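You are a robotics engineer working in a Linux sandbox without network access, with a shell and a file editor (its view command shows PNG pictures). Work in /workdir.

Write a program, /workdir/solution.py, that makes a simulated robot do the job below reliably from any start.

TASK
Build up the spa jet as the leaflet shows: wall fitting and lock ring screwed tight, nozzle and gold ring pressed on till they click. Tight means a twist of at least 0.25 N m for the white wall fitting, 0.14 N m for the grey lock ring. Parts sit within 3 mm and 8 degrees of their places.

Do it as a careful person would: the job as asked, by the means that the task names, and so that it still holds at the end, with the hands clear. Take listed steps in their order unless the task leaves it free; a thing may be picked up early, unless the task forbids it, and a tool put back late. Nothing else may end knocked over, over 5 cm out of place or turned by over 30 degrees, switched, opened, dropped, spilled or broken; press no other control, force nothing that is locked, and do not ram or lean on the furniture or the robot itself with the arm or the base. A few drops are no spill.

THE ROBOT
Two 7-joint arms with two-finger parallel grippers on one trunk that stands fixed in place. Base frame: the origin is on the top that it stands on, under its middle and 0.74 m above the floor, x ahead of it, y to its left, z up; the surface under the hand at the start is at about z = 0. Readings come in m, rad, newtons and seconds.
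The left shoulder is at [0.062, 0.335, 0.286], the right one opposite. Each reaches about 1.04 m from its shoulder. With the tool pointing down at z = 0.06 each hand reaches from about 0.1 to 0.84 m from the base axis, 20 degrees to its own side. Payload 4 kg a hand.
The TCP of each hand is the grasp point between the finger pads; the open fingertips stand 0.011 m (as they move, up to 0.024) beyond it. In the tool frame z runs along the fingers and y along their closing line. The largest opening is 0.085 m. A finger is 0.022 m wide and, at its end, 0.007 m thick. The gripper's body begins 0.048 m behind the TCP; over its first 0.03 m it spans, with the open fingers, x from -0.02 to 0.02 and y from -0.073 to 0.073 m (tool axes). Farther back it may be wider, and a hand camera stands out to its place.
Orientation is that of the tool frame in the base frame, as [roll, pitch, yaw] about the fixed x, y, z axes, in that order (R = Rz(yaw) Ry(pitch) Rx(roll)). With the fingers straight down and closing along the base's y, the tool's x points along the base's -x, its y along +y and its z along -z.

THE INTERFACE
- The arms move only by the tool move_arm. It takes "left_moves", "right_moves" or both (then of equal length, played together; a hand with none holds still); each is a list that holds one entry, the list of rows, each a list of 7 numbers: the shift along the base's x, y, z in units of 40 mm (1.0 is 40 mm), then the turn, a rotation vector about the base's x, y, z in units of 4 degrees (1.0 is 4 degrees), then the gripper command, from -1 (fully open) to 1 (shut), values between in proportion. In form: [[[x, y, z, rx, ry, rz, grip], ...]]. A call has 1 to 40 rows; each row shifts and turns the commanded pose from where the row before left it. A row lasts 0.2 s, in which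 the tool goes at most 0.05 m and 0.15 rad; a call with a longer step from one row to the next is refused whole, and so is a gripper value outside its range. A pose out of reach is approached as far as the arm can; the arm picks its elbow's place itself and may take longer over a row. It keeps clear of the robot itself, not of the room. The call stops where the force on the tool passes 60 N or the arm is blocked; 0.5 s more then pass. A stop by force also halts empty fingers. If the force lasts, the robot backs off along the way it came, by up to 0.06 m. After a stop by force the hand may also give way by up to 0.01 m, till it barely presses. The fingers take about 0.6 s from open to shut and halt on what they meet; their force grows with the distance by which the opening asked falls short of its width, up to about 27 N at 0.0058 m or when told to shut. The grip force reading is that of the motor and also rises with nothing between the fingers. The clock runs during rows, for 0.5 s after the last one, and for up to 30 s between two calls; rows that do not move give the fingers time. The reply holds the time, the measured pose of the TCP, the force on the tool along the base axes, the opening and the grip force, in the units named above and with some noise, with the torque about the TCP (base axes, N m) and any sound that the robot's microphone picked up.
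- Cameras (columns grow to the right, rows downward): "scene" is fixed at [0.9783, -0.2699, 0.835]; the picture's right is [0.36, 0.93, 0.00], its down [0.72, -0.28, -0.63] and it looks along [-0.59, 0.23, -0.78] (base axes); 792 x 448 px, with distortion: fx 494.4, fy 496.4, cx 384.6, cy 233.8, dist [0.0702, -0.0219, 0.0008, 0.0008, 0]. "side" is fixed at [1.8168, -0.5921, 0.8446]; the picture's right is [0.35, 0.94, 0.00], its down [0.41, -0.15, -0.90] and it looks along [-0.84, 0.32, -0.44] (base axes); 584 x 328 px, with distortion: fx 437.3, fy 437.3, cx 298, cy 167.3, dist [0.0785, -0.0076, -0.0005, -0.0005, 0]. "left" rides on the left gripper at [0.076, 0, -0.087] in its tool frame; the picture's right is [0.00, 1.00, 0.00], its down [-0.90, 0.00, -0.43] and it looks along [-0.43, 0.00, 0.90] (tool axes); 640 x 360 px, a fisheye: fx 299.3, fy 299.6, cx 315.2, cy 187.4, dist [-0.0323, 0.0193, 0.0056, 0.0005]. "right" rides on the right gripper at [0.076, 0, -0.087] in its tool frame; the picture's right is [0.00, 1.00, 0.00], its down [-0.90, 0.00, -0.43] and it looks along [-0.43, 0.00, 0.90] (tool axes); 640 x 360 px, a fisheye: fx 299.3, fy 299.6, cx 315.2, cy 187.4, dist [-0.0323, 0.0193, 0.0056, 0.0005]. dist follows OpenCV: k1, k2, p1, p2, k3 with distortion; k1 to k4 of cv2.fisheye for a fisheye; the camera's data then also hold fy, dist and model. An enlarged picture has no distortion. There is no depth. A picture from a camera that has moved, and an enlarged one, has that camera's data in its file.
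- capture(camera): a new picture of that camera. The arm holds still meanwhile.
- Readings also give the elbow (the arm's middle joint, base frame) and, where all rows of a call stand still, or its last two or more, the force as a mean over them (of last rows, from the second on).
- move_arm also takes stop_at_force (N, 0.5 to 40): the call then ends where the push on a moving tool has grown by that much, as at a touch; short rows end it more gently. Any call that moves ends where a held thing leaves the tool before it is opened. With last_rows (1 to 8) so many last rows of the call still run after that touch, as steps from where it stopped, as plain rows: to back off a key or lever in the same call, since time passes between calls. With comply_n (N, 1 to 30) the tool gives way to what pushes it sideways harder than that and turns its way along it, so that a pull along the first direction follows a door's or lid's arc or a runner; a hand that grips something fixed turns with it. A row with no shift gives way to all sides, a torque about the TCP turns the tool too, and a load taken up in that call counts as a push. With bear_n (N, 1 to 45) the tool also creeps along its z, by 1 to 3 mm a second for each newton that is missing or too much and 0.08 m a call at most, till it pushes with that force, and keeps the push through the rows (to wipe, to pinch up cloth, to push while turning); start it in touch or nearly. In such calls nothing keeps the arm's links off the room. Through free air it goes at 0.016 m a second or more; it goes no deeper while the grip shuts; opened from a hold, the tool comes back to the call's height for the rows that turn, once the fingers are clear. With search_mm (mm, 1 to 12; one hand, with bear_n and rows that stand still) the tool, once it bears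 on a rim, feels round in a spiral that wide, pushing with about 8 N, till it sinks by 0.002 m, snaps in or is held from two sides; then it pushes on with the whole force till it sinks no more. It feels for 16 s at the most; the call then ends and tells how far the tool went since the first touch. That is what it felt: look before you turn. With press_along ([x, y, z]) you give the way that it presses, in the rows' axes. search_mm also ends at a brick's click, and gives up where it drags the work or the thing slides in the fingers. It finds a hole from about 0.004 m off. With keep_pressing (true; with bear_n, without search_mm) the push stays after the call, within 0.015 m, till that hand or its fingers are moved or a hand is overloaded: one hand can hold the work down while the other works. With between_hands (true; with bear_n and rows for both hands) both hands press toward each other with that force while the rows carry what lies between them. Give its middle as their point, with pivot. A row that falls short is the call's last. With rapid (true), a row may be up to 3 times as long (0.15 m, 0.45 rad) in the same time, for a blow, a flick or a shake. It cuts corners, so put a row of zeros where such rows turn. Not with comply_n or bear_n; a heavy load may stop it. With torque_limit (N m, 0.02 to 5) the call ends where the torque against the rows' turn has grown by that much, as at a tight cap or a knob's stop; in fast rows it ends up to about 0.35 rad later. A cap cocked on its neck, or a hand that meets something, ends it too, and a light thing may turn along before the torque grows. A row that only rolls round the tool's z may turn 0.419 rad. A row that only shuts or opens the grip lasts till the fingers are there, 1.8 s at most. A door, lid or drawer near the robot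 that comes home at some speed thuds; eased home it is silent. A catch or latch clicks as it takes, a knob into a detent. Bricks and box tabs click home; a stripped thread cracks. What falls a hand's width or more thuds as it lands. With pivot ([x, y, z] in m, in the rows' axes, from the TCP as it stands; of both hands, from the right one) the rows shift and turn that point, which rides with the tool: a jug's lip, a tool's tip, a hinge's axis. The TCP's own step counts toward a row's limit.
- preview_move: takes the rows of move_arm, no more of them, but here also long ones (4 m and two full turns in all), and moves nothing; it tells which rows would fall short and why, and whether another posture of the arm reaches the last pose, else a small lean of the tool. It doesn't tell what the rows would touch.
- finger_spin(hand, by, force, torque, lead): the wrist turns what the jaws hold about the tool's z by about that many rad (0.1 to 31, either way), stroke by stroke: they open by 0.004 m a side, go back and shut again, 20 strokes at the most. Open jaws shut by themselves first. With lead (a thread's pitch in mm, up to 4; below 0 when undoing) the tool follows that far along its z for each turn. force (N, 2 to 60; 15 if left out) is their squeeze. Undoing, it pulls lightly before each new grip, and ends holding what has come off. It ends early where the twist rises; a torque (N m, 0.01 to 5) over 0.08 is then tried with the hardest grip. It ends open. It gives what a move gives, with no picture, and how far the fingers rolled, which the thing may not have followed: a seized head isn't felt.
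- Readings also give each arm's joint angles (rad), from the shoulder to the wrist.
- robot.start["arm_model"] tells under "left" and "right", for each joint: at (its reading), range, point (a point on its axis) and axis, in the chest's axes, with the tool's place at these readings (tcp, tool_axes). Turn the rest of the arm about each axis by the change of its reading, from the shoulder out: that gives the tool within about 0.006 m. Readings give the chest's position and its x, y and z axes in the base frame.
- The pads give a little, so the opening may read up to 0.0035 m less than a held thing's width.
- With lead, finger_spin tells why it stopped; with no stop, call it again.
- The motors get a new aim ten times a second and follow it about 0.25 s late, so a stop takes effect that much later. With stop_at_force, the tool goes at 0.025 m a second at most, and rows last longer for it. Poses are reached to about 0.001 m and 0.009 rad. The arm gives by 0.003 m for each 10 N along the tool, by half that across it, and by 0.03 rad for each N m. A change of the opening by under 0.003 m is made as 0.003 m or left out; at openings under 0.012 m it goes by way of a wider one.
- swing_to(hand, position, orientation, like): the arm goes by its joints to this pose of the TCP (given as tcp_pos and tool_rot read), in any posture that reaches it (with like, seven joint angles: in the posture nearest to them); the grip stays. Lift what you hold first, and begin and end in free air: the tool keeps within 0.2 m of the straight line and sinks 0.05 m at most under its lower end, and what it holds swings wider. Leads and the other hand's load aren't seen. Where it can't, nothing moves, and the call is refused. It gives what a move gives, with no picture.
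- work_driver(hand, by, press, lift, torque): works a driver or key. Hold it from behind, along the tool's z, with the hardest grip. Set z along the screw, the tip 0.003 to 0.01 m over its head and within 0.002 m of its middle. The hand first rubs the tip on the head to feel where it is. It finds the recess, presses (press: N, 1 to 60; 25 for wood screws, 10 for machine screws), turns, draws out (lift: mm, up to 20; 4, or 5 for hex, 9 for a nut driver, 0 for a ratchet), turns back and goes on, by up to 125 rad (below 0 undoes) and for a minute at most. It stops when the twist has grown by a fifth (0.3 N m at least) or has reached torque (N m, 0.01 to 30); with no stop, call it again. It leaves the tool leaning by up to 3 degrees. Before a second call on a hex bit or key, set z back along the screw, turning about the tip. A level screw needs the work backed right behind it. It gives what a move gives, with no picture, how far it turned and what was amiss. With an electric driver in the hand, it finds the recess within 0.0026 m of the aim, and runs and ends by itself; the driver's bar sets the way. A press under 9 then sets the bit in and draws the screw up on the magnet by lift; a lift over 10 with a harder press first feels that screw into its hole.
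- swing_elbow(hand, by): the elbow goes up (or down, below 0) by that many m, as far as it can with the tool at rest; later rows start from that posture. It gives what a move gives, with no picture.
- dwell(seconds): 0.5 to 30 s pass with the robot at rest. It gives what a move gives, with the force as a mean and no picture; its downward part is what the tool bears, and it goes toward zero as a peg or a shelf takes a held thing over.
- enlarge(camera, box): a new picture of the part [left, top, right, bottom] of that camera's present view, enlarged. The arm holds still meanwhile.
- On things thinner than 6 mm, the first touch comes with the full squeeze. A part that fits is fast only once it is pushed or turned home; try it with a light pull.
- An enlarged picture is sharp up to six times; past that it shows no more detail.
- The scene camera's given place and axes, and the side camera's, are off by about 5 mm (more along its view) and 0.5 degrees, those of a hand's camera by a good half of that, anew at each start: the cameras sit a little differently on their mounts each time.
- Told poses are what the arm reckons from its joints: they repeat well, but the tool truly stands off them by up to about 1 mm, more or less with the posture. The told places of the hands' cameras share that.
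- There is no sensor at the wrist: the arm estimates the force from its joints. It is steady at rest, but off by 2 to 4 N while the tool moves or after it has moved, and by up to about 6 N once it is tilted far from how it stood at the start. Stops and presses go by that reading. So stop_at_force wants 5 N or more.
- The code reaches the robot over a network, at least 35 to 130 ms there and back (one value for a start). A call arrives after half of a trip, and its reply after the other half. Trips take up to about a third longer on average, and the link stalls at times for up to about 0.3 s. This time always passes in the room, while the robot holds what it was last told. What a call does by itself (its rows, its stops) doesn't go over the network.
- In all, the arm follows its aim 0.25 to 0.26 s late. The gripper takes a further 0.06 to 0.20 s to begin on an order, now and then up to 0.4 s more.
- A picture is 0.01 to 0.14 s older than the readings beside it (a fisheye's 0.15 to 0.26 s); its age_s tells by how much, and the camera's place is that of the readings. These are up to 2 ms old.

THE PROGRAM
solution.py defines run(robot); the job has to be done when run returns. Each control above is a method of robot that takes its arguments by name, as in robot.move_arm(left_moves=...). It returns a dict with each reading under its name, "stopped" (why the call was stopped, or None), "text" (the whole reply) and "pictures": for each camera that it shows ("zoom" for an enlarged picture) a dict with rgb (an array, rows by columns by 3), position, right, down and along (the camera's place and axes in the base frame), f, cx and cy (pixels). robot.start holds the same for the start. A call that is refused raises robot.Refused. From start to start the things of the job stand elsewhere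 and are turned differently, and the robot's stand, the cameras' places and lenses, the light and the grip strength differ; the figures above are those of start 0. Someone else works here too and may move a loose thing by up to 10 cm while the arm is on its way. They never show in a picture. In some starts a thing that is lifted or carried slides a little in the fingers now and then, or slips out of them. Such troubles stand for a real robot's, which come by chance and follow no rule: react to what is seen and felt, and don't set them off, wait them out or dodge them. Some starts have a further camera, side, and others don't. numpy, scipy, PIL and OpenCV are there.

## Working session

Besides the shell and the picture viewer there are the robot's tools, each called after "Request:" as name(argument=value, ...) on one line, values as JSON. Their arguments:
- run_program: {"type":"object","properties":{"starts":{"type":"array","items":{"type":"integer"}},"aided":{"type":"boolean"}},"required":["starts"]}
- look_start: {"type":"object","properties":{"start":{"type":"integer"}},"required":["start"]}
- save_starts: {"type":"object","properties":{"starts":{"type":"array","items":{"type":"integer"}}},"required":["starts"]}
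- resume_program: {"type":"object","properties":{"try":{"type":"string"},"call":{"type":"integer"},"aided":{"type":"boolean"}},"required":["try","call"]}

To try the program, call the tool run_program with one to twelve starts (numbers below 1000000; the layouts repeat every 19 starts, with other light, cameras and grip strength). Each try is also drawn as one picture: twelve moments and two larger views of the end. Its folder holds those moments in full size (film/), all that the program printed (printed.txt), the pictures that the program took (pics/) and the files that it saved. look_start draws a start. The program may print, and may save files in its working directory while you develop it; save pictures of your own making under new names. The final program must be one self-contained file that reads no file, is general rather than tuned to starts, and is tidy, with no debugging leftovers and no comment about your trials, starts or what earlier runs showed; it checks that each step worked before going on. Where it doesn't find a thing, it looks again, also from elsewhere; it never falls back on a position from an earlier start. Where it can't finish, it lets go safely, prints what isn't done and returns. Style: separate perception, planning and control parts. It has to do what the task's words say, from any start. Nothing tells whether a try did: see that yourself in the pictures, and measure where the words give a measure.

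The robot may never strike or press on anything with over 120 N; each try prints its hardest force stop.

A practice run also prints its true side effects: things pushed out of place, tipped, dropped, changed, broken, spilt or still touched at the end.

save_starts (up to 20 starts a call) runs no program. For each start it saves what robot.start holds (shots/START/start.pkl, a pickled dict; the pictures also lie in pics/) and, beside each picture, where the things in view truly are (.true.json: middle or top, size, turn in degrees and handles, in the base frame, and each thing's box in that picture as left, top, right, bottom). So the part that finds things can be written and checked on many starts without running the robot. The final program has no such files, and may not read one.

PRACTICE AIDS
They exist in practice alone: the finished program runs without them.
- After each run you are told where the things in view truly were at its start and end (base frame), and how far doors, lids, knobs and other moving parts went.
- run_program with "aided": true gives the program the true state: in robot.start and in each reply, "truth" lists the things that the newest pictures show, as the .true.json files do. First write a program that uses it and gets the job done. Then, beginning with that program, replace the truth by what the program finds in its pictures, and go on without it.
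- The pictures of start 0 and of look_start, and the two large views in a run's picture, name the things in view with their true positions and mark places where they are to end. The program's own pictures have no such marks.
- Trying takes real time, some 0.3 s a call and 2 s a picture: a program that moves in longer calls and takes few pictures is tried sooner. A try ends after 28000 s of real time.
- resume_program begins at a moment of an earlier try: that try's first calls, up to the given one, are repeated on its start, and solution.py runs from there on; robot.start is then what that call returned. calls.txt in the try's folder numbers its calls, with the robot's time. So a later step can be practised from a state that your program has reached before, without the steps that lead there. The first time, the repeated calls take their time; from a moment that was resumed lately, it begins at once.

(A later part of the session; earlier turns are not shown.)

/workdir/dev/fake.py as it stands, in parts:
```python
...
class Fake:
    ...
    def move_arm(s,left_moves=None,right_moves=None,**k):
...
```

```bash
cd /workdir && cat src/e_control.py dev/hook.py
```

```text
# ======================================================================================
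# Control
# ======================================================================================

PARKING = ((0.42, 0.3, 0.78, 65), (0.52, 0.3, 0.72, 65), (0.42, 0.36, 0.7, 50), (0.55, 0.36, 0.68, 80))


class Arm:
    """Moves one arm through tool poses, takes its camera's pictures and keeps its newest readings."""

    def __init__(self, robot, hand, readings):
        self.robot, self.hand, self.readings = robot, hand, readings
        self.grip, self.mount, self.parked = -1.0, np.zeros(6), False
        self.held = self.held_width = self.body_axis = None

    def read(self, name):
        return np.array(self.readings[f"{self.hand}_{name}"])

    @property
    def position(self):
        return self.read("tcp_pos")

    @property
    def axes(self):
        return Rotation.from_euler("xyz", self.read("tool_rot")).as_matrix()

    @property
    def pose(self):
        axes = self.axes
        yaw = math.atan2(-axes[0, 1], axes[1, 1])
        return np.array([*self.position, yaw, math.atan2(axes[:, 2] @ heading(yaw), -axes[2, 2])])

    @property
    def posture(self):
        return self.read("joint angles")

    @property
    def opening(self):
        return float(self.read("gripper_width"))

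    def call(self, control, **arguments):
        reply = getattr(self.robot, control)(**arguments)
        self.readings.update({key: value for key, value in reply.items() if key.startswith(HANDS)})
        return reply

    def send(self, rows, **options):
        return self.call("move_arm", **{f"{self.hand}_moves": [np.array(rows, float).tolist()]}, **options)

    def still_rows(self, count):
        return count * [[0, 0, 0, 0, 0, 0, self.grip]]

    def rows_through(self, poses, speed):
        """Rows that lead from where the tool is through the poses, at a speed in m/s."""
        rows, position, axes, last = [], self.position, self.axes, self.pose
        poses = np.array(poses, float)
        poses[:, 3] += last[3] + wrap(poses[0, 3] - last[3]) - poses[0, 3]
        for pose in poses:
            leg = pose - last
            count = math.ceil(max(np.linalg.norm(leg[:3]) / (0.2 * speed), math.hypot(*leg[3:]) / 0.135))
            if np.abs(leg).max() < 1e-4 and rows:
                continue
            for share in np.linspace(0, 1, max(count, 1) + 1)[1:]:
                step = last + share * leg
                step_axes = tool_axes(*step[3:])
                rotation = Rotation.from_matrix(step_axes @ axes.T).as_rotvec()
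                rows.append([*((step[:3] - position) / 0.04), *(rotation / (4 * DEG)), self.grip])
                position, axes = step[:3], step_axes
            last = pose
        return rows

    def move(self, *poses, speed=0.2, settle=1, **options):
        """Goes through the poses. Tells whether it ended on a touch that was asked for."""
        rows = self.rows_through(poses, speed) + self.still_rows(settle)
        self.parked = False
        for first in range(0, len(rows), 40):
            stopped = self.send(rows[first:first + 40], **options)["stopped"]
            self.check_hold()
            if stopped and "stop_at_force" in options:
                return True
            if stopped:
                raise Trouble(stopped)
        if np.linalg.norm(self.position - poses[-1][:3]) > 0.01:
            raise Trouble(f"the {self.hand} arm fell short")
        return False

    def move_exactly(self, pose, tolerance=0.3 * MM):
        for _ in range(4):
            self.move(pose, speed=0.06)
            if np.linalg.norm((self.position - pose[:3]) * [1, 1, 0.5]) < tolerance:
                break

    def feel_down(self, distance, force=5):
        """Goes slowly down till it touches, by the distance at most. Tells whether it touched."""
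        return self.move(shifted(self.pose, -distance * UP), speed=0.008, settle=0, stop_at_force=force)

    def bear_down(self, force, rows=8, **options):
        reply = self.send(self.still_rows(rows), bear_n=force, press_along=[0, 0, -1], **options)
        self.check_hold()
        return reply

    def set_opening(self, opening):
        self.grip = float(np.clip(1 - 2 * opening / FULL_OPENING, -1, 1))
        self.held = None
        self.send(self.still_rows(1))

    def check_hold(self):
        if self.held is not None and self.opening < self.held_width - 0.004:
            name, self.held = self.held.name, None
            raise Trouble(f"the {name} slipped out of the fingers")

    def in_tool(self, thing):
        return thing.moved(self.axes.T, -self.axes.T @ self.position)

    def in_base(self, thing):
        return thing.moved(self.axes, self.position)

    @property
    def jaws(self):
        return Jaws(self.position, self.axes, self.opening)

    def enlarged(self, point, radius):
        """An enlarged picture of what lies within the radius of a point."""
        camera = dict(self.robot.start["pictures"][self.hand])
        right, down, along = (self.axes @ CAMERA_AXES).T
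        camera.update(position=self.position + self.axes @ CAMERA_IN_TOOL, right=right, down=down, along=along)
        view = View(camera, self.mount)
        half = max(45.0, radius * view.pixels_per_metre(point))
        centre = np.clip(view.project(point), 30, view.size - 30)
        box = [*np.maximum(centre - half, 0), *np.minimum(centre + half, view.size)]
        return self.robot.enlarge(camera=self.hand, box=[int(edge) for edge in box])["pictures"]["zoom"]

    def gauge(self, point, radius, others=()):
        return Gauge(View(self.enlarged(point, radius), self.mount), self.jaws, others)


class Bench:
    """Both arms at the table. One works at a time, and the other waits high up on its own side."""

    def __init__(self, robot):
        readings = dict(robot.start)
        self.robot, self.scene = robot, Scene()
        self.planner = Planner(robot.start, self.scene)
        self.arms = [Arm(robot, hand, readings) for hand in HANDS]

    def other(self, arm):
        return self.arms[1 - self.arms.index(arm)]

    def balls_of(self, arm):
        return self.planner.robot_balls(arm.hand, arm.posture, arm.opening)

    def view(self, picture, arm=None):
        """A picture with its kinds of surface told apart."""
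        robot = np.vstack([MAST_BALLS, *map(self.balls_of, self.arms)])
        return View(picture, arm.mount).classify(robot, arm.jaws) if arm else View(picture).classify(robot)

    def capture(self, arm=None):
        camera = arm.hand if arm else "scene"
        return self.view(self.robot.capture(camera=camera)["pictures"][camera], arm)

    def route(self, arm, goals, ignore=(), penalties=0.0, opening=None, alone=False):
        balls = hand_balls(arm.opening if opening is None else opening)
        if arm.held is not None:
            balls = np.vstack([balls, held_balls(arm.held)])
        other = self.other(arm)
        in_the_way = self.planner.chains[other.hand].column_balls() if alone else self.balls_of(other)
        return self.planner.best_route(arm.hand, arm.posture, arm.pose, goals, balls, in_the_way, ignore, penalties)

    def follow(self, arm, route):
        """Goes as far as the goal's first pose, and gives all the goal's poses."""
        arm.move(*route.poses[1:5], speed=0.2 if arm.held is None else 0.15, settle=2)
        return route.poses[4:]

    def park(self, arm):
        if not arm.parked:
            side = 1 if arm.hand == "left" else -1
            goals = [[[x, side * y, z, side * yaw * DEG, (lean if yaw < 90 else -lean) * DEG]]
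                     for x, y, z, lean in PARKING for yaw in (0, 25, -25, 130, 155, 180, 205)]
            route = self.route(arm, goals)
            if route is None:
                raise OutOfReach(f"the {arm.hand} arm can't get out of the way")
            self.follow(arm, route)
            arm.parked = True

    def go(self, arms, goals, opening=None, **options):
        """Takes the best placed of the arms to one of the goals. Gives that arm, the goal's poses and its number."""
        if len(arms) > 1:
            routes = {arm: self.route(arm, goals, opening=opening, alone=not self.other(arm).parked, **options) for arm in arms}
            arms = sorted((arm for arm in arms if routes[arm]), key=lambda arm: routes[arm].cost + 0.3 * arm.parked)
        for arm in arms:
            self.park(self.other(arm))
            route = self.route(arm, goals, opening=opening, **options)
            if route is not None:
                if opening is not None and abs(opening - arm.opening) > 0.002:
                    arm.set_opening(opening)
                return arm, self.follow(arm, route), route.choice
        raise OutOfReach("there is no safe route")


# ---- dev hook: logging only
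import pickle,time,traceback,functools
_L=open('log.txt','w'); _S=dict(t=0,truth={},n=0,calls=0,depth=0); _PICS=[]
_N={'black gasket':'gasket','red ball seat':'seat','silver eyeball':'eyeball','blue nozzle':'nozzle','white wall fitting':'fitting','grey lock ring':'lock','gold face ring':'gold'}
def _log(*a): print(f"{_S['t']:6.1f} #{_S['calls']}",*a,file=_L,flush=True)
def _mm(v): return '['+' '.join(f'{x*1e3:.1f}' for x in v)+']'
def _th(t):
    if t is None: return 'None'
    T=_S['truth'].get(t.name); s=f"{t.name} foot{_mm(t.foot)} tilt{t.tilt/DEG:.1f}"
    return s+(f" err{_mm(t.middle-T['centre'])} ttilt{T['tilt']}" if T else '')
class _R:
    def __init__(s,r): s._r=r; s.start=r.start; s.Refused=r.Refused
    def __getattr__(s,k):
        f=getattr(s._r,k)
        def g(**a):
            r=f(**a); _S['calls']+=1; _S['t']=r.get('time_s',_S['t'])
            if k in('capture','enlarge'): _S['truth']={_N.get(t['name']):t for t in r.get('truth',[])}
            ex={x:v for x,v in r.items() if not x.startswith(('left_','right_','chest')) and x not in('text','truth','pictures','time_s','stopped','arm_model','taken') and 'joints allow' not in x and not x.startswith('stopped') and k not in('capture','enlarge')}
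            opt={x:v for x,v in a.items() if x in('bear_n','search_mm','torque','by')}
            if ex or opt or (r.get('stopped') and 'changed by as much' not in r['stopped']):
                h='left' if 'left_moves' in a or a.get('hand')=='left' else 'right'
                _log('    ',k,opt,'p',_mm(r[h+'_tcp_pos']),'F',r.get(h+'_contact_force'),'w',r[h+'_gripper_width'],(r.get('stopped') or '')[:110],ex)
            return r
        return g
def _wrap(cls,name,after=None,before=None):
    f=getattr(cls,name)
    @functools.wraps(f)
    def g(self,*a,**k):
        if before: _log(name,before(self,*a,**k))
        try: r=f(self,*a,**k)
        except Trouble as e:
            if not hasattr(e,'seen'): e.seen=1; _log('  !!',name,type(e).__name__,e)
            raise
        if after: _log(' ',name,after(self,r,*a,**k))
        return r
    setattr(cls,name,g)
def _keep(g,r,tag):
    import os
    os.makedirs('g',exist_ok=True)
    if not hasattr(g,'_id'): _S['n']+=1; g._id=_S['n']; cv2.imwrite(f"g/{g._id}.jpg",g.view.rgb[...,::-1],[1,95])
    v=g.view; _PICS.append(dict(id=g._id,t=_S['t'],eye=v.eye,axes=v.axes,focal=v.focal,centre=v.centre,jaws=(g.jaws.tcp,g.jaws.axes,g.jaws.opening),others=[(o.name,o.foot,o.axis) for o in g.others],thing=(r[0].name,r[0].foot,r[0].axis),q=r[1],tag=tag)); return f"g{g._id}/{len(_PICS)-1}"
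_in=[0]
_m0=Gauge.measure; _s0=Gauge.settle
def _measure(self,*a,**k):
    _in[0]+=1; r=_m0(self,*a,**k); _in[0]-=1; tag=_keep(self,r,'m')
    if r[0].name!='body' or r[1]<0.7: _log('   measure',tag,_th(r[0]),f'q{r[1]:.2f}')
    return r
def _settle(self,*a,**k):
    r=_s0(self,*a,**k)
    if not _in[0]:
        import sys; c=sys._getframe(1).f_code.co_name
        tag=_keep(self,r,'s')
        if c!='<genexpr>': _log('   settle',tag,_th(r[0]),f'q{r[1]:.2f}','moved',_mm(r[0].foot-a[0].foot))
    return r
Gauge.measure=_measure; Gauge.settle=_settle
_wrap(Finder,'survey',lambda s,r:f"body{np.round(s.scene.body,3)} "+' '.join(n+_mm(t.middle[:2]) for n,t in s.scene.things.items()))
_wrap(Finder,'overview',lambda s,r:len(r))
_wrap(Finder,'calibrate',lambda s,r,a:f"{a.hand} {_mm(a.mount)} {_mm(a.body_axis)}")
_wrap(Finder,'hover',lambda s,r,p,d:f"{r.hand} {_mm(p[:2])} {d} yaw{r.pose[3]/DEG:.0f} lean{r.pose[4]/DEG:.0f}")
_wrap(Finder,'locate'); _wrap(Bench,'park'); _wrap(Arm,'move'); _wrap(Handler,'confirm')
_wrap(Handler,'pick',lambda s,r,t,g:f"{r[0].hand} yaw{r[1].pose[3]/DEG:.0f} lean{r[1].pose[4]/DEG:.0f} w{r[0].opening*1e3:.1f} held{_mm(r[0].held.foot)} lean_up{upright_lean(r[0].held)/DEG:.1f}")
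_wrap(Handler,'set_down',lambda s,r,a,t:f"{_mm(a.position)} yaw{a.pose[3]/DEG:.0f} lean{a.pose[4]/DEG:.0f}")
_wrap(Arm,'feel_down',lambda s,r,*a,**k:f"touch={r} "+(f"foot{_mm(s.in_base(s.held).foot)}" if s.held else f"tips{(s.position[2]-fingertip_reach(s.opening))*1e3:.1f}"))
_wrap(Arm,'bear_down',lambda s,r,*a,**k:(f"foot{_mm(s.in_base(s.held).foot)}" if s.held else f"tips{(s.position[2]-fingertip_reach(s.opening))*1e3:.1f}"))
_wrap(Builder,'add',None,lambda s,n:'=========== '+n)
_wrap(Builder,'insert',lambda s,r,a:f"axis{_mm(r)}")
_wrap(Builder,'check',lambda s,r,*a,**k:f"{_th(r[0])} q{r[1]:.2f}")
_run=run
def run(robot):
    try: _run(_R(robot))
    except Exception: _log(traceback.format_exc())
    _log('END'); pickle.dump(_PICS,open('fits.pkl','wb'))
```

```bash
cd /workdir && cat src/f_job.py
```

```text
# ======================================================================================
# The job
# ======================================================================================

GOOD_FIT = 0.55


class Finder:
    """Finds the things on the table and measures where the loose parts lie."""

    def __init__(self, bench):
        self.bench, self.scene = bench, bench.scene
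        self.surveys, self.leads = 0, {}

    def read_start_pictures(self):
        pictures = self.bench.robot.start["pictures"]
        views = [self.bench.view(pictures[arm.hand], arm) for arm in self.bench.arms] + [self.bench.view(pictures["scene"])]
        self.find_surroundings(views)

    def find_surroundings(self, views):
        scene = self.scene
        scene.table = find_table(views)
        if scene.table is None:
            raise Trouble("the table is not to be seen")
        leaflet = find_leaflet(views, scene.table)
        if leaflet is not None:
            scene.leaflet, scene.wall = leaflet, wall_behind(leaflet, scene.table)

    def overview(self):
        """Pictures of the whole table from both hands; each time from other places."""
        views, variant = [], self.surveys % 3
        self.surveys += 1
        for arm in sorted(self.bench.arms, key=lambda arm: arm.parked):
            side = 1 if arm.hand == "left" else -1
            for ahead, lean in ((0.24, -20), (0.48, 5)):
                offsets = lattice([0, 0.04, -0.04], [0, -0.06, -0.14], [0, 0.3, -0.3])
                goals = [[pose_at([ahead + x + 0.07 * variant, side * (0.14 + y - 0.1 * (variant == 1)), 0.48],
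                                  side * (yaw + 0.4 * variant), lean * DEG, CAMERA_IN_TOOL)] for x, y, yaw in offsets]
                try:
                    self.bench.go([arm], goals, FULL_OPENING, penalties=np.abs(offsets) @ [6, 5, 1])
                    views.append(self.bench.capture(arm))
                except OutOfReach:
                    pass
        return views + [self.bench.capture()] * (variant > 0 or len(views) < 4)

    def survey(self):
        """Finds the fixtures and all the parts."""
        scene = self.scene
        for _ in range(3):
            views = self.overview()
            self.find_surroundings(views)
            if scene.leaflet is not None:
                hide_leaflet(views, scene.leaflet)
            scene.body, scene.block = find_body(views, scene.table), find_block(views, scene.table)
            if scene.body is not None:
                return self.note_parts(views, PARTS)
        raise Trouble("the jet body is not to be found")

    def note_parts(self, views, names):
        for name in names:
            self.scene.things.pop(name, None)
        for name in sorted(names, key=("seat", "nozzle", "gold", "gasket", "fitting", "lock", "eyeball").index):
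            self.leads[name] = sight(views, self.scene, name, on_table(self.scene.table, 0.004))
            if self.leads[name]:
                note_sighting(views, self.scene, name, self.leads[name].pop(0))

    def calibrate(self, arm):
        """Learns the hand camera's mount, and where this arm has the body's axis, from all round the flange."""
        side, sightings = (1 if arm.hand == "left" else -1), []
        for yaw, distance in ((20, 0.075), (110, 0.04), (200, 0.075), (280, 0.04)):
            flange = np.array([*self.scene.body[:2], FLANGE_HEIGHT])
            goals = [[pose_at(flange, side * (yaw + offset) * DEG, 0, [0, 0, distance])] for offset in (0, -20, 20, -40, 40)]
            try:
                self.bench.go([arm], goals, FULL_OPENING, penalties=np.array([0, 0.5, 0.5, 1, 1]))
            except OutOfReach:
                continue
            picture = arm.enlarged(flange, 0.046)
            guesses = [Thing("body", flange + (offset * MM - FLANGE_HEIGHT) * UP) for offset in range(-9, 10, 3)]
            body, quality = Gauge(View(picture), arm.jaws).measure(guesses, 0.018, lambda _: freedoms(shifts=(5, 5, 5)))
            if quality > 0.65:
                sightings.append((picture, body.at(FLANGE_HEIGHT)))
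        if len(sightings) < 2:
            raise Trouble(f"the {arm.hand} hand can't measure the jet body")
        arm.mount, axis = fit_mount(sightings)
        arm.body_axis, self.scene.body[:2] = np.append(axis, 0.0), axis

    def hover(self, place, distance):
        poses = lattice(LEANS, YAWS[::2])
        goals = [[pose_at([*place[:2], 0.025], yaw, lean, [0, 0, distance])] for lean, yaw in poses]
        return self.bench.go(self.bench.arms, goals, FULL_OPENING, penalties=4 * np.abs(poses[:, 0]))[0]

    def inspect(self, name, place):
        """Looks closely at a place, and follows the part if it shows nearby. Gives the part or None."""
        distances = [0.075, 0.18]
        for _ in range(5):
            arm = self.hover(place, distances[0])
            view = self.bench.capture(arm)
            follow_moved_parts(view, self.scene, name)
            seen = sight([view], self.scene, name, around(place, 0.13))
            seen = [spot for spot in seen if np.linalg.norm(spot[:2] - place[:2]) < 0.02] + seen
            if seen:
                note_sighting([view], self.scene, name, seen[0])
                shift, place = np.linalg.norm(seen[0][:2] - place[:2]), seen[0]
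                if shift > 0.025 or distances[0] > 0.1:
                    distances.insert(0, 0.075)
                    continue
            if distances.pop(0) < 0.1:
                gauge = arm.gauge(np.array([*place[:2], 0.015]), SHAPES[name].radius + 0.026)
                for level in (REST_HEIGHT, 0.0) if name == "gasket" else (0.0,):
                    thing, quality = gauge.measure(resting_guesses(name, place, level), 0.012, resting_freedoms)
                    if quality > GOOD_FIT:
                        return thing
            if not distances:
                break
        return None

    def locate(self, name):
        """Measures where a loose part lies. If it isn't where it was, the table is searched again."""
        for search in range(4):
            if search:
                fitted = [thing.name for thing in self.scene.stack]
                self.note_parts(self.overview(), [part for part in PARTS if part not in fitted])
            known = [self.scene.things[name].middle] if name in self.scene.things else []
            for place in known + self.leads.pop(name, []):
                try:
                    thing = self.inspect(name, place)
                except OutOfReach:
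                    continue
                if thing is not None:
                    self.scene.things[name] = thing
                    return thing
        raise Lost(f"the {name} is not to be found")


class Handler:
    """Picks up the parts, first bringing them upright and within easy reach if need be."""

    def __init__(self, bench, finder):
        self.bench, self.finder, self.scene = bench, finder, bench.scene

    def fetch(self, name):
        """Gives an arm that holds the part upright, from straight above."""
        for _ in range(6):
            thing = self.finder.locate(name)
            upright = thing.tilt < 20 * DEG
            try:
                arm, grasp = self.pick(thing, fitting_grasps(thing) if upright else righting_grasps(thing))
                if upright:
                    return arm
            except OutOfReach:
                arm, grasp = self.pick(thing, fetching_grasps(thing))
            self.set_down(arm, grasp.next_tilt)
        raise Trouble(f"the {name} won't stand upright within reach")

    def confirm(self, arm, thing):
        """Measures a part again just before it is gripped."""
        gauge = arm.gauge(thing.middle, thing.spread + 0.012)
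        seen, quality = gauge.measure([thing], 0.005, resting_freedoms)
        if quality < GOOD_FIT - 0.1 or np.linalg.norm(seen.middle - thing.middle) > 0.005:
            raise Trouble(f"the {thing.name} has been moved")
        return seen

    def pick(self, thing, grasps):
        name = thing.name
        arm, (above, _), choice = self.bench.go(self.bench.arms, [approach(grasp, thing) for grasp in grasps], opening_for(thing),
                                                ignore=[name], penalties=np.array([grasp.penalty for grasp in grasps]))
        grasp, seen = grasps[choice], self.confirm(arm, thing)
        pose = shifted(grasp.pose, (seen.middle - thing.middle) * [1, 1, 0])
        if arm.move(shifted(pose, 0.003 * UP), speed=0.025, settle=0, stop_at_force=8):
            raise Trouble(f"the fingers met something beside the {name}")
        if name == "gasket":
            arm.move_exactly(shifted(pose, 0.003 * UP), 0.6 * MM)
            if arm.feel_down(0.004):
                arm.move(shifted(arm.pose, 0.3 * MM * UP))
        else:
            arm.move_exactly(pose, 0.5 * MM)
        seen = self.confirm(arm, seen)
        arm.set_opening(0.0)
        arm.send(arm.still_rows(1))
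        if abs(arm.opening - grasp.width) > (0.006 if name == "nozzle" else 0.003):
            raise Trouble(f"the jaws did not close on the {name} as expected")
        arm.held, arm.held_width = arm.in_tool(seen), arm.opening
        if name != "gasket":
            arm.held.foot[1] -= arm.held.at(HOLDS[name][1])[1]
        self.measure_held(arm, just_gripped=True)
        arm.move(shifted(arm.pose, 0.012 * UP), shifted(above, 0.004 * UP), speed=0.06)
        return arm, grasp

    def measure_held(self, arm, just_gripped=False, gauge=None):
        """Measures how a part sits in the fingers."""
        thing = arm.in_base(arm.held)
        gauge = gauge or arm.gauge(thing.middle, thing.spread + 0.012)
        by_wall = thing.name == "gasket"
        slight = freedoms(arm.axes, (1.5, 1.5 if by_wall else 0.2, 0.3), (2 if by_wall else 0, 2, 0))
        if just_gripped:
            seen, quality = gauge.measure([thing], 0.002, lambda _: slight)
        else:
            seen, quality = gauge.settle(thing, slight, (0.6, 0.4, 0.4))
            if quality < 0.85 * arm.held_quality:
                pivot = arm.position + fingertip_reach(arm.opening) * 0.8 * arm.axes[:, 2]
                tips = [turn(angle * DEG * arm.axes[:, 1]) for angle in (0, -7, 7, -15, 15, -25, 25)]
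                guesses = [thing.moved(tip, pivot - tip @ pivot - drop * MM * UP) for tip in tips for drop in (-2, 0, 2, 4, 7)]
                loose = freedoms(arm.axes, (3, 1.5 if by_wall else 0.3, 2), (4 if by_wall else 1, 5, 2))
                seen, quality = gauge.measure(guesses, 0.005, lambda _: loose, finalists=6)
        if quality < GOOD_FIT - 0.15:
            raise Trouble(f"the {thing.name} does not sit well in the fingers")
        arm.held, arm.held_quality = arm.in_tool(seen), quality
        return seen

    def set_down(self, arm, tilt):
        """Sets the held part down on a free spot, with the given tilt."""
        name = arm.held.name
        self.scene.things.pop(name, None)
        shoulders = [chain.points[1] for chain in self.bench.planner.chains.values()]
        spots = free_spots(self.scene, shoulders)
        poses = [pose for spot in spots for pose in set_down_poses(arm.held, spot, tilt)]
        _, (above, _), choice = self.bench.go([arm], [[shifted(pose, 0.03 * UP), shifted(pose, 0.003 * UP)] for pose in poses],
                                              penalties=0.15 * (np.arange(len(poses)) // len(YAWS)))
        self.measure_held(arm)
        pose = set_down_poses(arm.held, spots[choice // len(YAWS)], tilt)[choice % len(YAWS)]
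        arm.move(shifted(pose, 0.008 * UP), speed=0.06)
        arm.feel_down(0.013)
        self.scene.things[name] = thing = arm.in_base(arm.held)
        arm.set_opening(opening_for(thing))
        arm.move(backed_off(arm.pose, 0.012), shifted(backed_off(arm.pose, 0.012), (thing.top + 0.005) * UP), speed=0.08)


# For each part: the height of its foot when it is home, and when it has only just gone in.
SEATS = {"nozzle": (0.0548, 0.063), "gasket": (0.084, 0.0885), "fitting": (0.076, 0.0848), "seat": (0.0967, 0.104),
         "eyeball": (0.104, 0.1065), "lock": (0.101, 0.1088), "gold": (0.119, 0.128)}
TWISTS = {"fitting": 0.34, "lock": 0.2}
THREAD_PITCH = 3.0


class Builder:
    """Puts the parts on the body one after the other, and checks each."""

    def __init__(self, robot):
        self.bench = Bench(robot)
        self.scene, self.finder = self.bench.scene, Finder(self.bench)
        self.handler = Handler(self.bench, self.finder)

    def stack_at(self, axis):
        return [thing.moved(np.eye(3), axis) for thing in self.scene.stack]

    def align(self, arm):
        """Measures the held part and the body in one picture. Gives the pose with the part's foot on the table under it."""
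        stack, thing = self.stack_at(arm.body_axis), arm.in_base(arm.held)
        middle = (thing.middle + arm.body_axis + 0.09 * UP) / 2
        gauge = arm.gauge(middle, 0.05)
        thing = self.handler.measure_held(arm, gauge=gauge)
        mark = stack.pop(3 if len(stack) > 3 else 0)
        gauge.others = stack + [thing]
        seen, quality = gauge.settle(mark, freedoms(shifts=(0.7, 0.7, 0.2)), (1.0, 0.6, 0.4, 0.4))
        axis = seen.foot * [1, 1, 0] if quality > GOOD_FIT else arm.body_axis
        return axis, pose_at(axis, arm.pose[3], upright_lean(arm.held), arm.held.foot)

    def foot_height(self, arm):
        return arm.in_base(arm.held).foot[2]

    def insert(self, arm):
        """Brings the held part onto the body till it has gone in and touches. Gives the body's axis."""
        name, top = arm.held.name, self.scene.stack_top
        home, entered = SEATS[name]
        self.scene.things.pop(name, None)
        goals = [[pose_at(arm.body_axis + height * UP, yaw, 0, arm.held.foot) for height in (top + 0.016, top + 0.008)] for yaw in YAWS]
        self.bench.go([arm], goals)
        for attempt in range(3):
            axis, pose = self.align(arm)
            arm.move_exactly(shifted(pose, (top + 0.004) * UP), 0.5 * MM)
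            if top > entered + 0.01:
                arm.move(shifted(pose, (entered + 0.006) * UP), speed=0.025, settle=0, stop_at_force=6)
                arm.move_exactly(shifted(pose, self.foot_height(arm) * UP))
            arm.feel_down(self.foot_height(arm) - home + 0.001)
            if self.foot_height(arm) < entered:
                return axis
            arm.move(shifted(pose, (top + 0.016) * UP), speed=0.06, settle=2)
        raise Trouble(f"the {name} won't go in")

    def withdraw(self, arm, opening, height):
        arm.set_opening(opening)
        arm.move(shifted(arm.pose, max(0.0, height + 0.04 - arm.position[2]) * UP), speed=0.08, settle=2)

    def press(self, arm, name, axis):
        for force in (12, 20, 30):
            reply = arm.bear_down(force)
            if "click" in reply["text"]:
                break
        self.withdraw(arm, 0.016 if name == "nozzle" else 0.08, self.scene.stack_top)

    def screw(self, arm, name, axis):
        foot = self.foot_height(arm)
        width, _, tip_height = HOLDS[name]
        arm.set_opening(width + 0.012)
        arm.move_exactly(pose_at(axis + (foot + tip_height) * UP, arm.pose[3], 0, [0, 0, fingertip_reach(width)]))
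        arm.call("finger_spin", hand=arm.hand, by=25, force=15, torque=TWISTS[name], lead=THREAD_PITCH)
        self.withdraw(arm, 0.08, SEATS[name][0] + SHAPES[name].height + 0.01)

    def check(self, arm, name, axis):
        """Measures a part on the body."""
        home = Thing(name, axis + SEATS[name][0] * UP)
        self.bench.go([arm], [[pose_at(home.at(home.shape.height), yaw, 0, [0, 0, 0.055])] for yaw in YAWS], FULL_OPENING)
        gauge = arm.gauge(home.middle, 0.045, self.stack_at(axis))
        guesses = [home.moved(np.eye(3), rise * MM * UP) for rise in (-2, 0, 2, 4, 6, 8)]
        return max((gauge.settle(guess, freedoms(shifts=(0.3, 0.3, 2), turns=(1, 1, 0))) for guess in guesses), key=lambda fit: fit[1])

    def add(self, name):
        arm = self.handler.fetch(name)
        axis = self.insert(arm)
        if name in TWISTS:
            self.screw(arm, name, axis)
        elif name in ("nozzle", "gold"):
            self.press(arm, name, axis)
        else:
            self.withdraw(arm, arm.opening + 0.012, SEATS[name][0] + SHAPES[name].height)
        thing, quality = self.check(arm, name, axis)
        self.scene.stack.append(Thing(name, thing.foot[2] * UP))

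    def build(self):
        self.finder.read_start_pictures()
        self.finder.survey()
        for arm in sorted(self.bench.arms, key=lambda arm: arm.parked):
            self.finder.calibrate(arm)
        for name in PARTS:
            for attempt in range(4):
                try:
                    self.add(name)
                    break
                except Lost:
                    raise
                except Trouble as trouble:
                    print(f"{name}: {trouble}")
                    for arm in self.bench.arms:
                        if not arm.parked:
                            arm.set_opening(min(0.085, arm.opening + 0.02))
                            arm.move(shifted(arm.pose, max(0, 0.12 - arm.position[2]) * UP))


def run(robot):
    Builder(robot).build()
```

```bash
cd /workdir && cut -c1-260 runs/017_start38/log.txt | sed -n '20,260p'
```

```text
 107.4 #60    measure g16/16 nozzle foot[555.4 -275.5 0.5] tilt0.0 err[0.4 -0.5 0.5] ttilt0 q0.86
 109.4 #63    measure g17/17 nozzle foot[555.7 -275.2 0.5] tilt0.2 err[-0.4 -0.2 0.5] ttilt1 q0.85
 110.9 #64   pick right yaw30 lean0 w11.9 held[0.3 -0.1 50.9] lean_up-0.0
 114.6 #66    settle g18/18 nozzle foot[451.2 -16.2 102.5] tilt0.7 err[0.3 -0.3 0.5] ttilt1 q0.68 moved [0.4 -0.2 -0.0]
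 114.6 #66    measure g18/19 nozzle foot[451.9 -14.6 98.9] tilt1.6 err[1.4 1.5 -3.2] ttilt1 q0.84
 114.6 #66    settle g18/20 body foot[450.7 -16.9 0.1] tilt0.0 q0.77 moved [0.3 -0.5 0.1]
 126.0 #75   feel_down touch=True foot[451.2 -16.0 57.4]
 126.0 #75   insert axis[450.7 -16.9 0.0]
 128.2 #76      move_arm {'bear_n': 12} p [449.4 -18.1 109.9] F [-1.8, -2.4, 11.8] w 0.0119  {}
 128.2 #76   bear_down foot[451.1 -15.6 55.3]
 130.4 #77      move_arm {'bear_n': 20} p [449.8 -16.8 105.8] F [-4.2, -1.4, 19.4] w 0.0116  {'heard': 'snap'}
 130.4 #77   bear_down foot[451.5 -14.3 51.2]
 132.6 #78      move_arm {'bear_n': 30} p [450.0 -16.3 105.4] F [-5.7, -4.0, 29.9] w 0.0116  {}
 132.6 #78   bear_down foot[452.0 -13.7 50.8]
 135.5 #80   !! move Trouble the right arm fell short
 137.8 #82 add =========== nozzle
 155.4 #90   overview 3
 163.1 #91   hover right [469.5 -14.5] 0.075 yaw0 lean-0
 163.1 #93    measure g19/21 nozzle foot[496.1 6.0 9.1] tilt93.1 err[42.4 5.4 -63.8] ttilt1 q0.61
 163.1 #93   !! pick OutOfReach there is no safe route
 163.1 #93   !! pick OutOfReach there is no safe route
 165.3 #95 add =========== nozzle
 167.8 #96   hover right [492.4 -10.6] 0.075 yaw-0 lean-0
 167.8 #98    measure g20/22 nozzle foot[482.4 2.2 8.5] tilt91.1 err[24.3 3.3 -63.8] ttilt1 q0.55
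 167.8 #98   !! pick OutOfReach there is no safe route
 167.8 #98   !! pick OutOfReach there is no safe route
 169.9 #100 add =========== nozzle
 172.4 #101   hover right [474.3 -12.7] 0.075 yaw0 lean-0
 172.4 #103    measure g21/23 nozzle foot[477.6 -19.1 34.0] tilt180.0 err[27.6 -3.1 -55.0] ttilt1 q0.56
 172.4 #103   !! pick OutOfReach there is no safe route
 172.4 #103   !! pick OutOfReach there is no safe route
 174.5 #105 add =========== gasket
 178.5 #106   hover right [154.0 -122.0] 0.075 yaw30 lean-15
 178.5 #108    measure g22/24 gasket foot[157.3 -121.5 8.0] tilt0.0 err[0.3 -0.5 -0.5] ttilt0 q0.94
 196.5 #113    measure g23/25 gasket foot[156.5 -121.4 8.1] tilt0.0 err[-0.5 -0.4 -0.4] ttilt0 q0.97
 203.4 #119   feel_down touch=False tips7.8
 203.4 #120    measure g24/26 gasket foot[156.7 -121.0 8.3] tilt0.0 err[-0.3 0.0 0.8] ttilt0 q0.96
 205.3 #123    measure g25/27 gasket foot[157.0 -121.4 8.4] tilt1.4 err[-0.0 -0.3 -0.1] ttilt1 q0.98
 214.9 #124      move_arm {} p [168.6 -99.6 58.9] F [0.2, 0.2, -1.0] w 0.0085  {'left hand out of reach, approached as far as the arm can': 'row 40 (row 40: joint 7 at its end (1 is at the shoulder); short by 0.0 m and 0.07 rad)'}
 215.6 #125      move_arm {} p [168.7 -99.7 59.0] F [0.2, 0.3, -0.7] w 0.0085  {'left hand out of reach, approached as far as the arm can': 'row 1 (row 1: joint 7 at its end (1 is at the shoulder); short by 0.0 m and 0.14 rad)'}
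 215.6 #125   pick left yaw150 lean0 w8.5 held[0.8 24.4 23.4] lean_up0.7
 228.8 #128    settle g26/28 gasket foot[448.6 -17.7 101.6] tilt1.3 err[-0.4 -0.7 0.1] ttilt1 q0.91 moved [0.5 -0.7 0.1]
 228.8 #128    settle g26/29 body foot[449.8 -16.5 0.1] tilt0.0 q0.78 moved [0.4 0.2 0.1]
 234.5 #133   feel_down touch=True foot[450.3 -16.2 87.7]
 234.5 #133   insert axis[449.8 -16.5 0.0]
 239.7 #138   check gasket foot[449.4 -16.1 84.0] tilt0.0 err[-0.6 -0.1 -0.5] ttilt0 q0.93
 239.7 #138 add =========== fitting
 243.6 #139   hover left [156.9 69.9] 0.075 yaw-120 lean-0
 243.6 #141    measure g28/36 fitting foot[156.4 73.6 0.3] tilt0.0 err[0.4 -0.4 -0.2] ttilt0 q0.86
 249.8 #144    measure g29/37 fitting foot[156.4 73.7 0.2] tilt0.0 err[0.4 -0.3 -0.3] ttilt0 q0.84
 254.2 #148    measure g30/38 fitting foot[156.3 73.8 0.3] tilt0.0 err[0.3 -0.2 -0.2] ttilt0 q0.81
 256.8 #151    measure g31/39 fitting foot[156.7 73.1 0.5] tilt0.7 err[-0.1 0.1 0.0] ttilt0 q0.83
 258.7 #152   pick left yaw180 lean0 w56.4 held[0.8 0.3 32.8] lean_up-0.7
 263.2 #154    settle g32/40 fitting foot[449.4 -15.5 105.2] tilt1.2 err[-0.2 -0.5 0.7] ttilt0 q0.80 moved [0.0 0.1 0.1]
 263.2 #154    settle g32/41 body foot[449.8 -16.6 0.0] tilt0.0 q0.67 moved [0.4 0.1 0.0]
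 266.6 #156   feel_down touch=True foot[449.5 -16.6 83.8]
 266.6 #156   insert axis[449.8 -16.6 0.0]
 335.4 #162      finger_spin {'by': 25, 'torque': 0.34} p [449.4 -16.4 112.6] F [0.7, 0.8, 2.0] w 0.07  {'fingers rolled': 16.93, 'strokes': 6}
 342.1 #167   check fitting foot[449.6 -16.6 75.1] tilt0.1 err[-0.5 -0.6 0.6] ttilt0 q0.86
 342.1 #167 add =========== seat
 345.5 #168   hover left [498.0 -160.7] 0.075 yaw-30 lean-0
 345.5 #170    measure g34/48 seat foot[500.3 -160.7 -0.3] tilt0.0 err[-0.7 -0.7 -0.3] ttilt0 q0.99
 349.2 #173    measure g35/49 seat foot[500.7 -160.7 -0.2] tilt0.0 err[-0.3 -0.7 -0.2] ttilt0 q1.00
 351.9 #176    measure g36/50 seat foot[500.6 -160.9 -0.2] tilt0.0 err[-0.4 -0.9 -0.2] ttilt0 q0.99
 353.9 #179    measure g37/51 seat foot[500.4 -160.9 -0.2] tilt0.2 err[-0.6 -0.9 -0.2] ttilt0 q1.00
 355.4 #180   pick left yaw330 lean0 w31.3 held[0.2 0.2 36.1] lean_up0.2
 358.5 #182    settle g38/52 seat foot[449.8 -16.0 125.5] tilt0.6 err[-0.2 -0.1 -0.5] ttilt1 q0.99 moved [0.0 -0.1 -0.0]
 358.5 #182    settle g38/53 body foot[449.3 -16.5 -0.1] tilt0.0 q0.79 moved [-0.1 0.2 -0.1]
 363.0 #184   feel_down touch=True foot[449.2 -16.8 97.0]
 363.0 #184   insert axis[449.3 -16.5 -0.0]
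 368.2 #189   check seat foot[449.2 -16.6 95.7] tilt0.1 err[0.2 -0.6 -0.3] ttilt0 q0.99
 368.2 #189 add =========== eyeball
 371.4 #190   hover left [381.3 -119.6] 0.075 yaw-30 lean0
 371.4 #192    measure g40/60 eyeball foot[381.1 -118.9 0.4] tilt0.0 err[-0.9 0.1 0.7] ttilt0 q0.98
 375.1 #195    measure g41/61 eyeball foot[381.1 -118.8 0.7] tilt0.0 err[-0.9 0.2 0.9] ttilt0 q0.98
 378.0 #198    measure g42/62 eyeball foot[381.5 -118.7 0.3] tilt0.0 err[-0.5 0.3 0.6] ttilt0 q0.91
 380.0 #201    measure g43/63 eyeball foot[381.8 -119.3 0.5] tilt2.0 err[-0.8 0.0 0.7] ttilt1 q0.97
 381.9 #202   pick left yaw330 lean0 w13.6 held[-1.2 -0.1 54.4] lean_up-2.2
 385.0 #204    settle g44/64 eyeball foot[449.3 -16.5 129.8] tilt2.1 err[-0.4 -0.2 1.0] ttilt0 q0.95 moved [0.2 0.1 -0.0]
 385.0 #204    settle g44/65 seat foot[449.2 -16.2 95.7] tilt0.0 err[0.2 -0.2 -0.3] ttilt0 q0.94 moved [-0.2 0.5 -0.1]
 388.9 #206   feel_down touch=False foot[449.6 -16.5 103.1]
 388.9 #206   insert axis[449.2 -16.2 0.0]
 394.7 #211   check eyeball foot[448.5 -16.1 103.5] tilt1.5 err[-0.9 -0.2 1.7] ttilt2 q0.97
 394.7 #211 add =========== lock
 398.4 #212   hover left [633.5 21.1] 0.075 yaw-0 lean0
 398.4 #214    measure g46/72 lock foot[630.1 24.4 0.0] tilt0.0 err[-0.9 -0.6 -0.2] ttilt0 q0.86
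 404.4 #217    measure g47/73 lock foot[630.0 24.2 -0.2] tilt0.0 err[-1.0 -0.8 -0.5] ttilt0 q0.86
 407.7 #220    measure g48/74 lock foot[629.9 24.3 -1.0] tilt0.0 err[-1.1 -0.7 -1.3] ttilt0 q0.89
 410.1 #223    measure g49/75 lock foot[630.7 23.9 -0.6] tilt0.3 err[-0.3 -1.1 -0.9] ttilt0 q0.87
 411.8 #224   pick left yaw105 lean0 w50.0 held[0.5 -0.4 30.6] lean_up-0.7
 415.5 #226    settle g50/76 lock foot[449.0 -16.1 161.7] tilt1.0 err[-0.9 -0.4 -0.5] ttilt1 q0.78 moved [-0.1 0.1 0.4]
 415.5 #226    settle g50/77 seat foot[449.6 -17.2 95.8] tilt0.0 err[-0.4 -1.2 -0.2] ttilt0 q0.98 moved [0.2 -0.5 0.0]
 423.5 #232   feel_down touch=True foot[449.5 -17.1 106.9]
 423.5 #232   insert axis[449.6 -17.2 0.0]
 491.8 #238      finger_spin {'by': 25, 'torque': 0.2} p [448.8 -16.0 131.9] F [-0.7, -0.6, 0.0] w 0.0734  {'fingers rolled': 15.533, 'strokes': 6}
 498.5 #243   check lock foot[449.6 -16.5 99.5] tilt0.3 err[-0.5 -0.5 0.2] ttilt0 q0.91
 498.5 #243 add =========== gold
 502.6 #244   hover left [722.3 -5.1] 0.075 yaw-0 lean15
 502.6 #246    measure g52/84 gold foot[725.9 -6.8 -0.3] tilt0.0 err[-0.1 -0.8 -0.4] ttilt0 q0.91
 502.6 #246   !! pick OutOfReach there is no safe route
 511.5 #249    measure g53/85 gold foot[725.9 -6.7 -0.2] tilt0.0 err[-0.1 -0.7 -0.3] ttilt0 q0.95
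 516.3 #254    measure g54/86 gold foot[725.8 -6.9 -0.2] tilt0.0 err[-0.2 -0.9 -0.3] ttilt0 q0.98
 518.9 #257    measure g55/87 gold foot[725.9 -7.1 -0.4] tilt0.1 err[-0.1 -1.1 -0.5] ttilt0 q0.97
 521.5 #258      move_arm {} p [723.0 -6.3 37.3] F [-0.2, 0.9, 1.3] w 0.0568  {'left hand out of reach, approached as far as the arm can': 'row 7 (row 7: joint 4 at its end (1 is at the shoulder); short by 0.001 m and 0.122 rad)'}
 522.9 #259      move_arm {} p [720.4 -4.3 37.4] F [-1.2, 0.8, 0.5] w 0.0568  {'left hand out of reach, approached as far as the arm can': 'row 1 (row 1: joint 4 at its end (1 is at the shoulder); short by 0.002 m and 0.07 rad)'}
 522.9 #259   !! move Trouble the left arm fell short
 525.7 #261      move_arm {} p [719.5 -4.0 56.1] F [-1.0, 1.4, -1.9] w 0.0768  {'left hand out of reach, approached as far as the arm can': 'row 1 (row 1: joint 4 at its end (1 is at the shoulder); short by 0.01 m and 0.017 rad)'}
 525.7 #261   !! move Trouble the left arm fell short
 525.7 #261 Traceback (most recent call last):
  File "solution.py", line 1421, in fetch
    arm, grasp = self.pick(thing, fitting_grasps(thing) if upright else righting_grasps(thing))
                 ~~~~~~~~~^^^^^^^^^^^^^^^^^^^^^^^^^^^^^^^^^^^^^^^^^^^^^^^^^^^^^^^^^^^^^^^^^^^^^
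  File "solution.py", line 1646, in g
    try: r=f(self,*a,**k)
           ~^^^^^^^^^^^^^
  File "solution.py", line 1439, in pick
    arm, (above, _), choice = self.bench.go(self.bench.arms, [approach(grasp, thing) for grasp in grasps], opening_for(thing),
                              ~~~~~~~~~~~~~^^^^^^^^^^^^^^^^^^^^^^^^^^^^^^^^^^^^^^^^^^^^^^^^^^^^^^^^^^^^^^^^^^^^^^^^^^^^^^^^^^^
                                            ignore=[name], penalties=np.array([grasp.penalty for grasp in grasps]))
                                            ^^^^^^^^^^^^^^^^^^^^^^^^^^^^^^^^^^^^^^^^^^^^^^^^^^^^^^^^^^^^^^^^^^^^^^^
  File "solution.py", line 1272, in go
    raise OutOfReach("there is no safe route")
<run_path>.OutOfReach: there is no safe route

During handling of the above exception, another exception occurred:

Traceback (most recent call last):
  File "solution.py", line 1601, in build
    self.add(name)
    ~~~~~~~~^^^^^^
  File "solution.py", line 1646, in g
    try: r=f(self,*a,**k)
           ~^^^^^^^^^^^^^
  File "solution.py", line 1582, in add
    arm = self.handler.fetch(name)
  File "solution.py", line 1425, in fetch
    arm, grasp = self.pick(thing, fetching_grasps(thing))
                 ~~~~~~~~~^^^^^^^^^^^^^^^^^^^^^^^^^^^^^^^
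  File "solution.py", line 1646, in g
    try: r=f(self,*a,**k)
           ~^^^^^^^^^^^^^
  File "solution.py", line 1460, in pick
    arm.move(shifted(arm.pose, 0.012 * UP), shifted(above, 0.004 * UP), speed=0.06)
    ~~~~~~~~^^^^^^^^^^^^^^^^^^^^^^^^^^^^^^^^^^^^^^^^^^^^^^^^^^^^^^^^^^^^^^^^^^^^^^^
  File "solution.py", line 1646, in g
    try: r=f(self,*a,**k)
           ~^^^^^^^^^^^^^
  File "solution.py", line 1159, in move
    raise Trouble(f"the {self.hand} arm fell short")
<run_path>.Trouble: the left arm fell short

During handling of the above exception, another exception occurred:

Traceback (most recent call last):
  File "solution.py", line 1686, in run
    try: _run(_R(robot))
         ~~~~^^^^^^^^^^^
  File "solution.py", line 1614, in run
    Builder(robot).build()
    ~~~~~~~~~~~~~~~~~~~~^^
  File "solution.py", line 1610, in build
    arm.move(shifted(arm.pose, max(0, 0.12 - arm.position[2]) * UP))
    ~~~~~~~~^^^^^^^^^^^^^^^^^^^^^^^^^^^^^^^^^^^^^^^^^^^^^^^^^^^^^^^^
  File "solution.py", line 1646, in g
    try: r=f(self,*a,**k)
           ~^^^^^^^^^^^^^
  File "solution.py", line 1159, in move
    raise Trouble(f"the {self.hand} arm fell short")
<run_path>.Trouble: the left arm fell short

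 525.7 #261 END
```

View /workdir/start0/pics/000_scene.png

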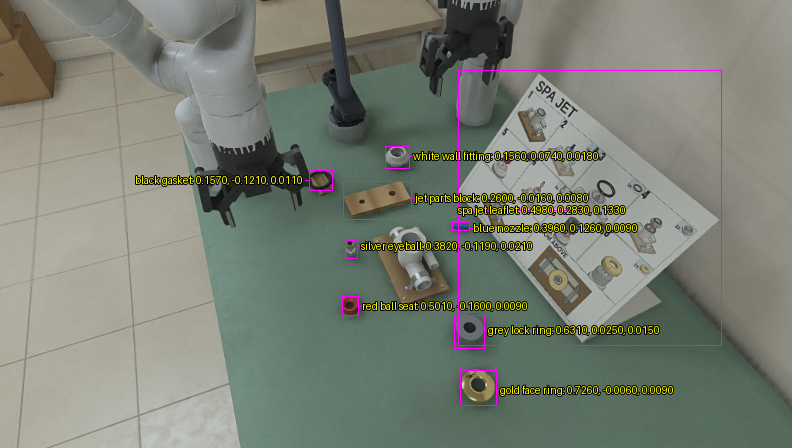

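```bash
cd /workdir && sed -n '76,84p;255,262p' runs/017_start38/calls.txt | cut -c1-400; ls runs/017_start38 runs/017_start38/film | head -40; sed -n 1,19p runs/017_start38/log.txt | cut -c1-220
```

```text
76 128.2 s move_arm
77 130.4 s move_arm
78 132.6 s move_arm
79 134.1 s move_arm
80 135.5 s move_arm
81 136.9 s move_arm
82 137.8 s move_arm
83 139.3 s move_arm
84 147.9 s move_arm
255 518.1 s move_arm
256 518.9 s move_arm
257 519.0 s enlarge
258 521.5 s move_arm
259 522.9 s move_arm
260 524.1 s move_arm
261 525.7 s move_arm
runs/017_start38:
calls.txt
film
film.png
fits.pkl
g
log.txt
pics
printed.txt
solution.py

runs/017_start38/film:
00_0s.png
01_21s.png
02_44s.png
03_75s.png
04_103s.png
05_121s.png
06_156s.png
07_184s.png
08_229s.png
09_335s.png
10_393s.png
11_526s.png
  20.3 #11   overview 4
  20.3 #11   survey body[ 0.441 -0.015 -0.029] seat[497.5 -160.0] nozzle[393.5 126.1] gold[725.5 -5.0] gasket[153.9 -120.5] fitting[154.2 75.3] lock[632.5 26.5] eyeball[381.5 -119.2]
  34.4 #17    measure g3/2 body foot[455.1 -19.7 7.1] tilt0.0 q0.60
  38.6 #19   calibrate right [-1.5 1.5 6.9 -0.9 -0.6 0.1] [450.4 -16.5 0.0]
  60.8 #28   calibrate left [1.2 1.4 -0.8 2.8 -2.6 -1.5] [449.4 -16.7 0.0]
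  60.8 #28 add =========== nozzle
  63.8 #29   hover left [393.5 126.1] 0.075 yaw-90 lean-0
  63.8 #31    measure g9/8 nozzle foot[403.1 141.3 8.7] tilt90.1 err[-0.1 -0.1 -0.3] ttilt90 q0.93
  68.9 #34    measure g10/9 nozzle foot[403.5 141.6 9.7] tilt91.8 err[0.2 0.2 0.1] ttilt90 q0.97
  74.9 #40    measure g11/10 nozzle foot[403.6 141.3 9.8] tilt92.0 err[0.3 -0.0 0.2] ttilt90 q0.97
  76.9 #43    measure g12/11 nozzle foot[403.3 142.0 10.0] tilt92.8 err[-1.0 0.7 0.2] ttilt90 q0.92
  78.8 #44   pick left yaw-115 lean-45 w12.2 held[15.4 -0.1 40.5] lean_up47.3
  84.1 #46    settle g13/12 nozzle foot[555.3 -277.2 29.7] tilt3.2 err[-0.6 -0.2 -0.3] ttilt3 q0.51 moved [-0.1 -1.5 0.4]
  84.1 #46    measure g13/13 nozzle foot[555.2 -276.7 30.4] tilt2.0 err[-0.2 -0.6 0.4] ttilt3 q0.97
  88.0 #48   feel_down touch=True foot[555.5 -275.1 0.7]
  90.5 #50   set_down [554.7 -245.7 86.6] yaw-90 lean47
 101.2 #52   hover right [555.9 -275.1] 0.075 yaw30 lean-0
 101.2 #54    measure g14/14 nozzle foot[555.8 -275.3 0.3] tilt0.0 err[0.8 -0.3 0.3] ttilt0 q0.84
 104.7 #57    measure g15/15 nozzle foot[555.6 -275.2 0.7] tilt0.0 err[0.6 -0.2 0.7] ttilt0 q0.88
```

```bash
cd /workdir && cat > solution.py <<'EOF'
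def run(robot):
    def show(r):
        print(r['time_s'], r['right_tcp_pos'], r['right_tool_rot'], r['right_contact_force'], r['right_gripper_width'], r['stopped'], [k for k in r if not k.startswith(('left','right','chest'))])
    show(robot.start)
    g=1-2*0.016/0.085
    show(robot.dwell(seconds=0.5))
    show(robot.move_arm(right_moves=[[[0,0,0,0,0,0,g]]]))
    show(robot.move_arm(right_moves=[[[0,0,0.35,0,0,0,g]]*2+[[0,0,0,0,0,0,g]]*2]))
    show(robot.move_arm(right_moves=[[[0,0,0.35,0,0,0,g]]*2+[[0,0,0,0,0,0,g]]*2]))
    print(robot.start['text'])
EOF
```

```text
(no output)
```

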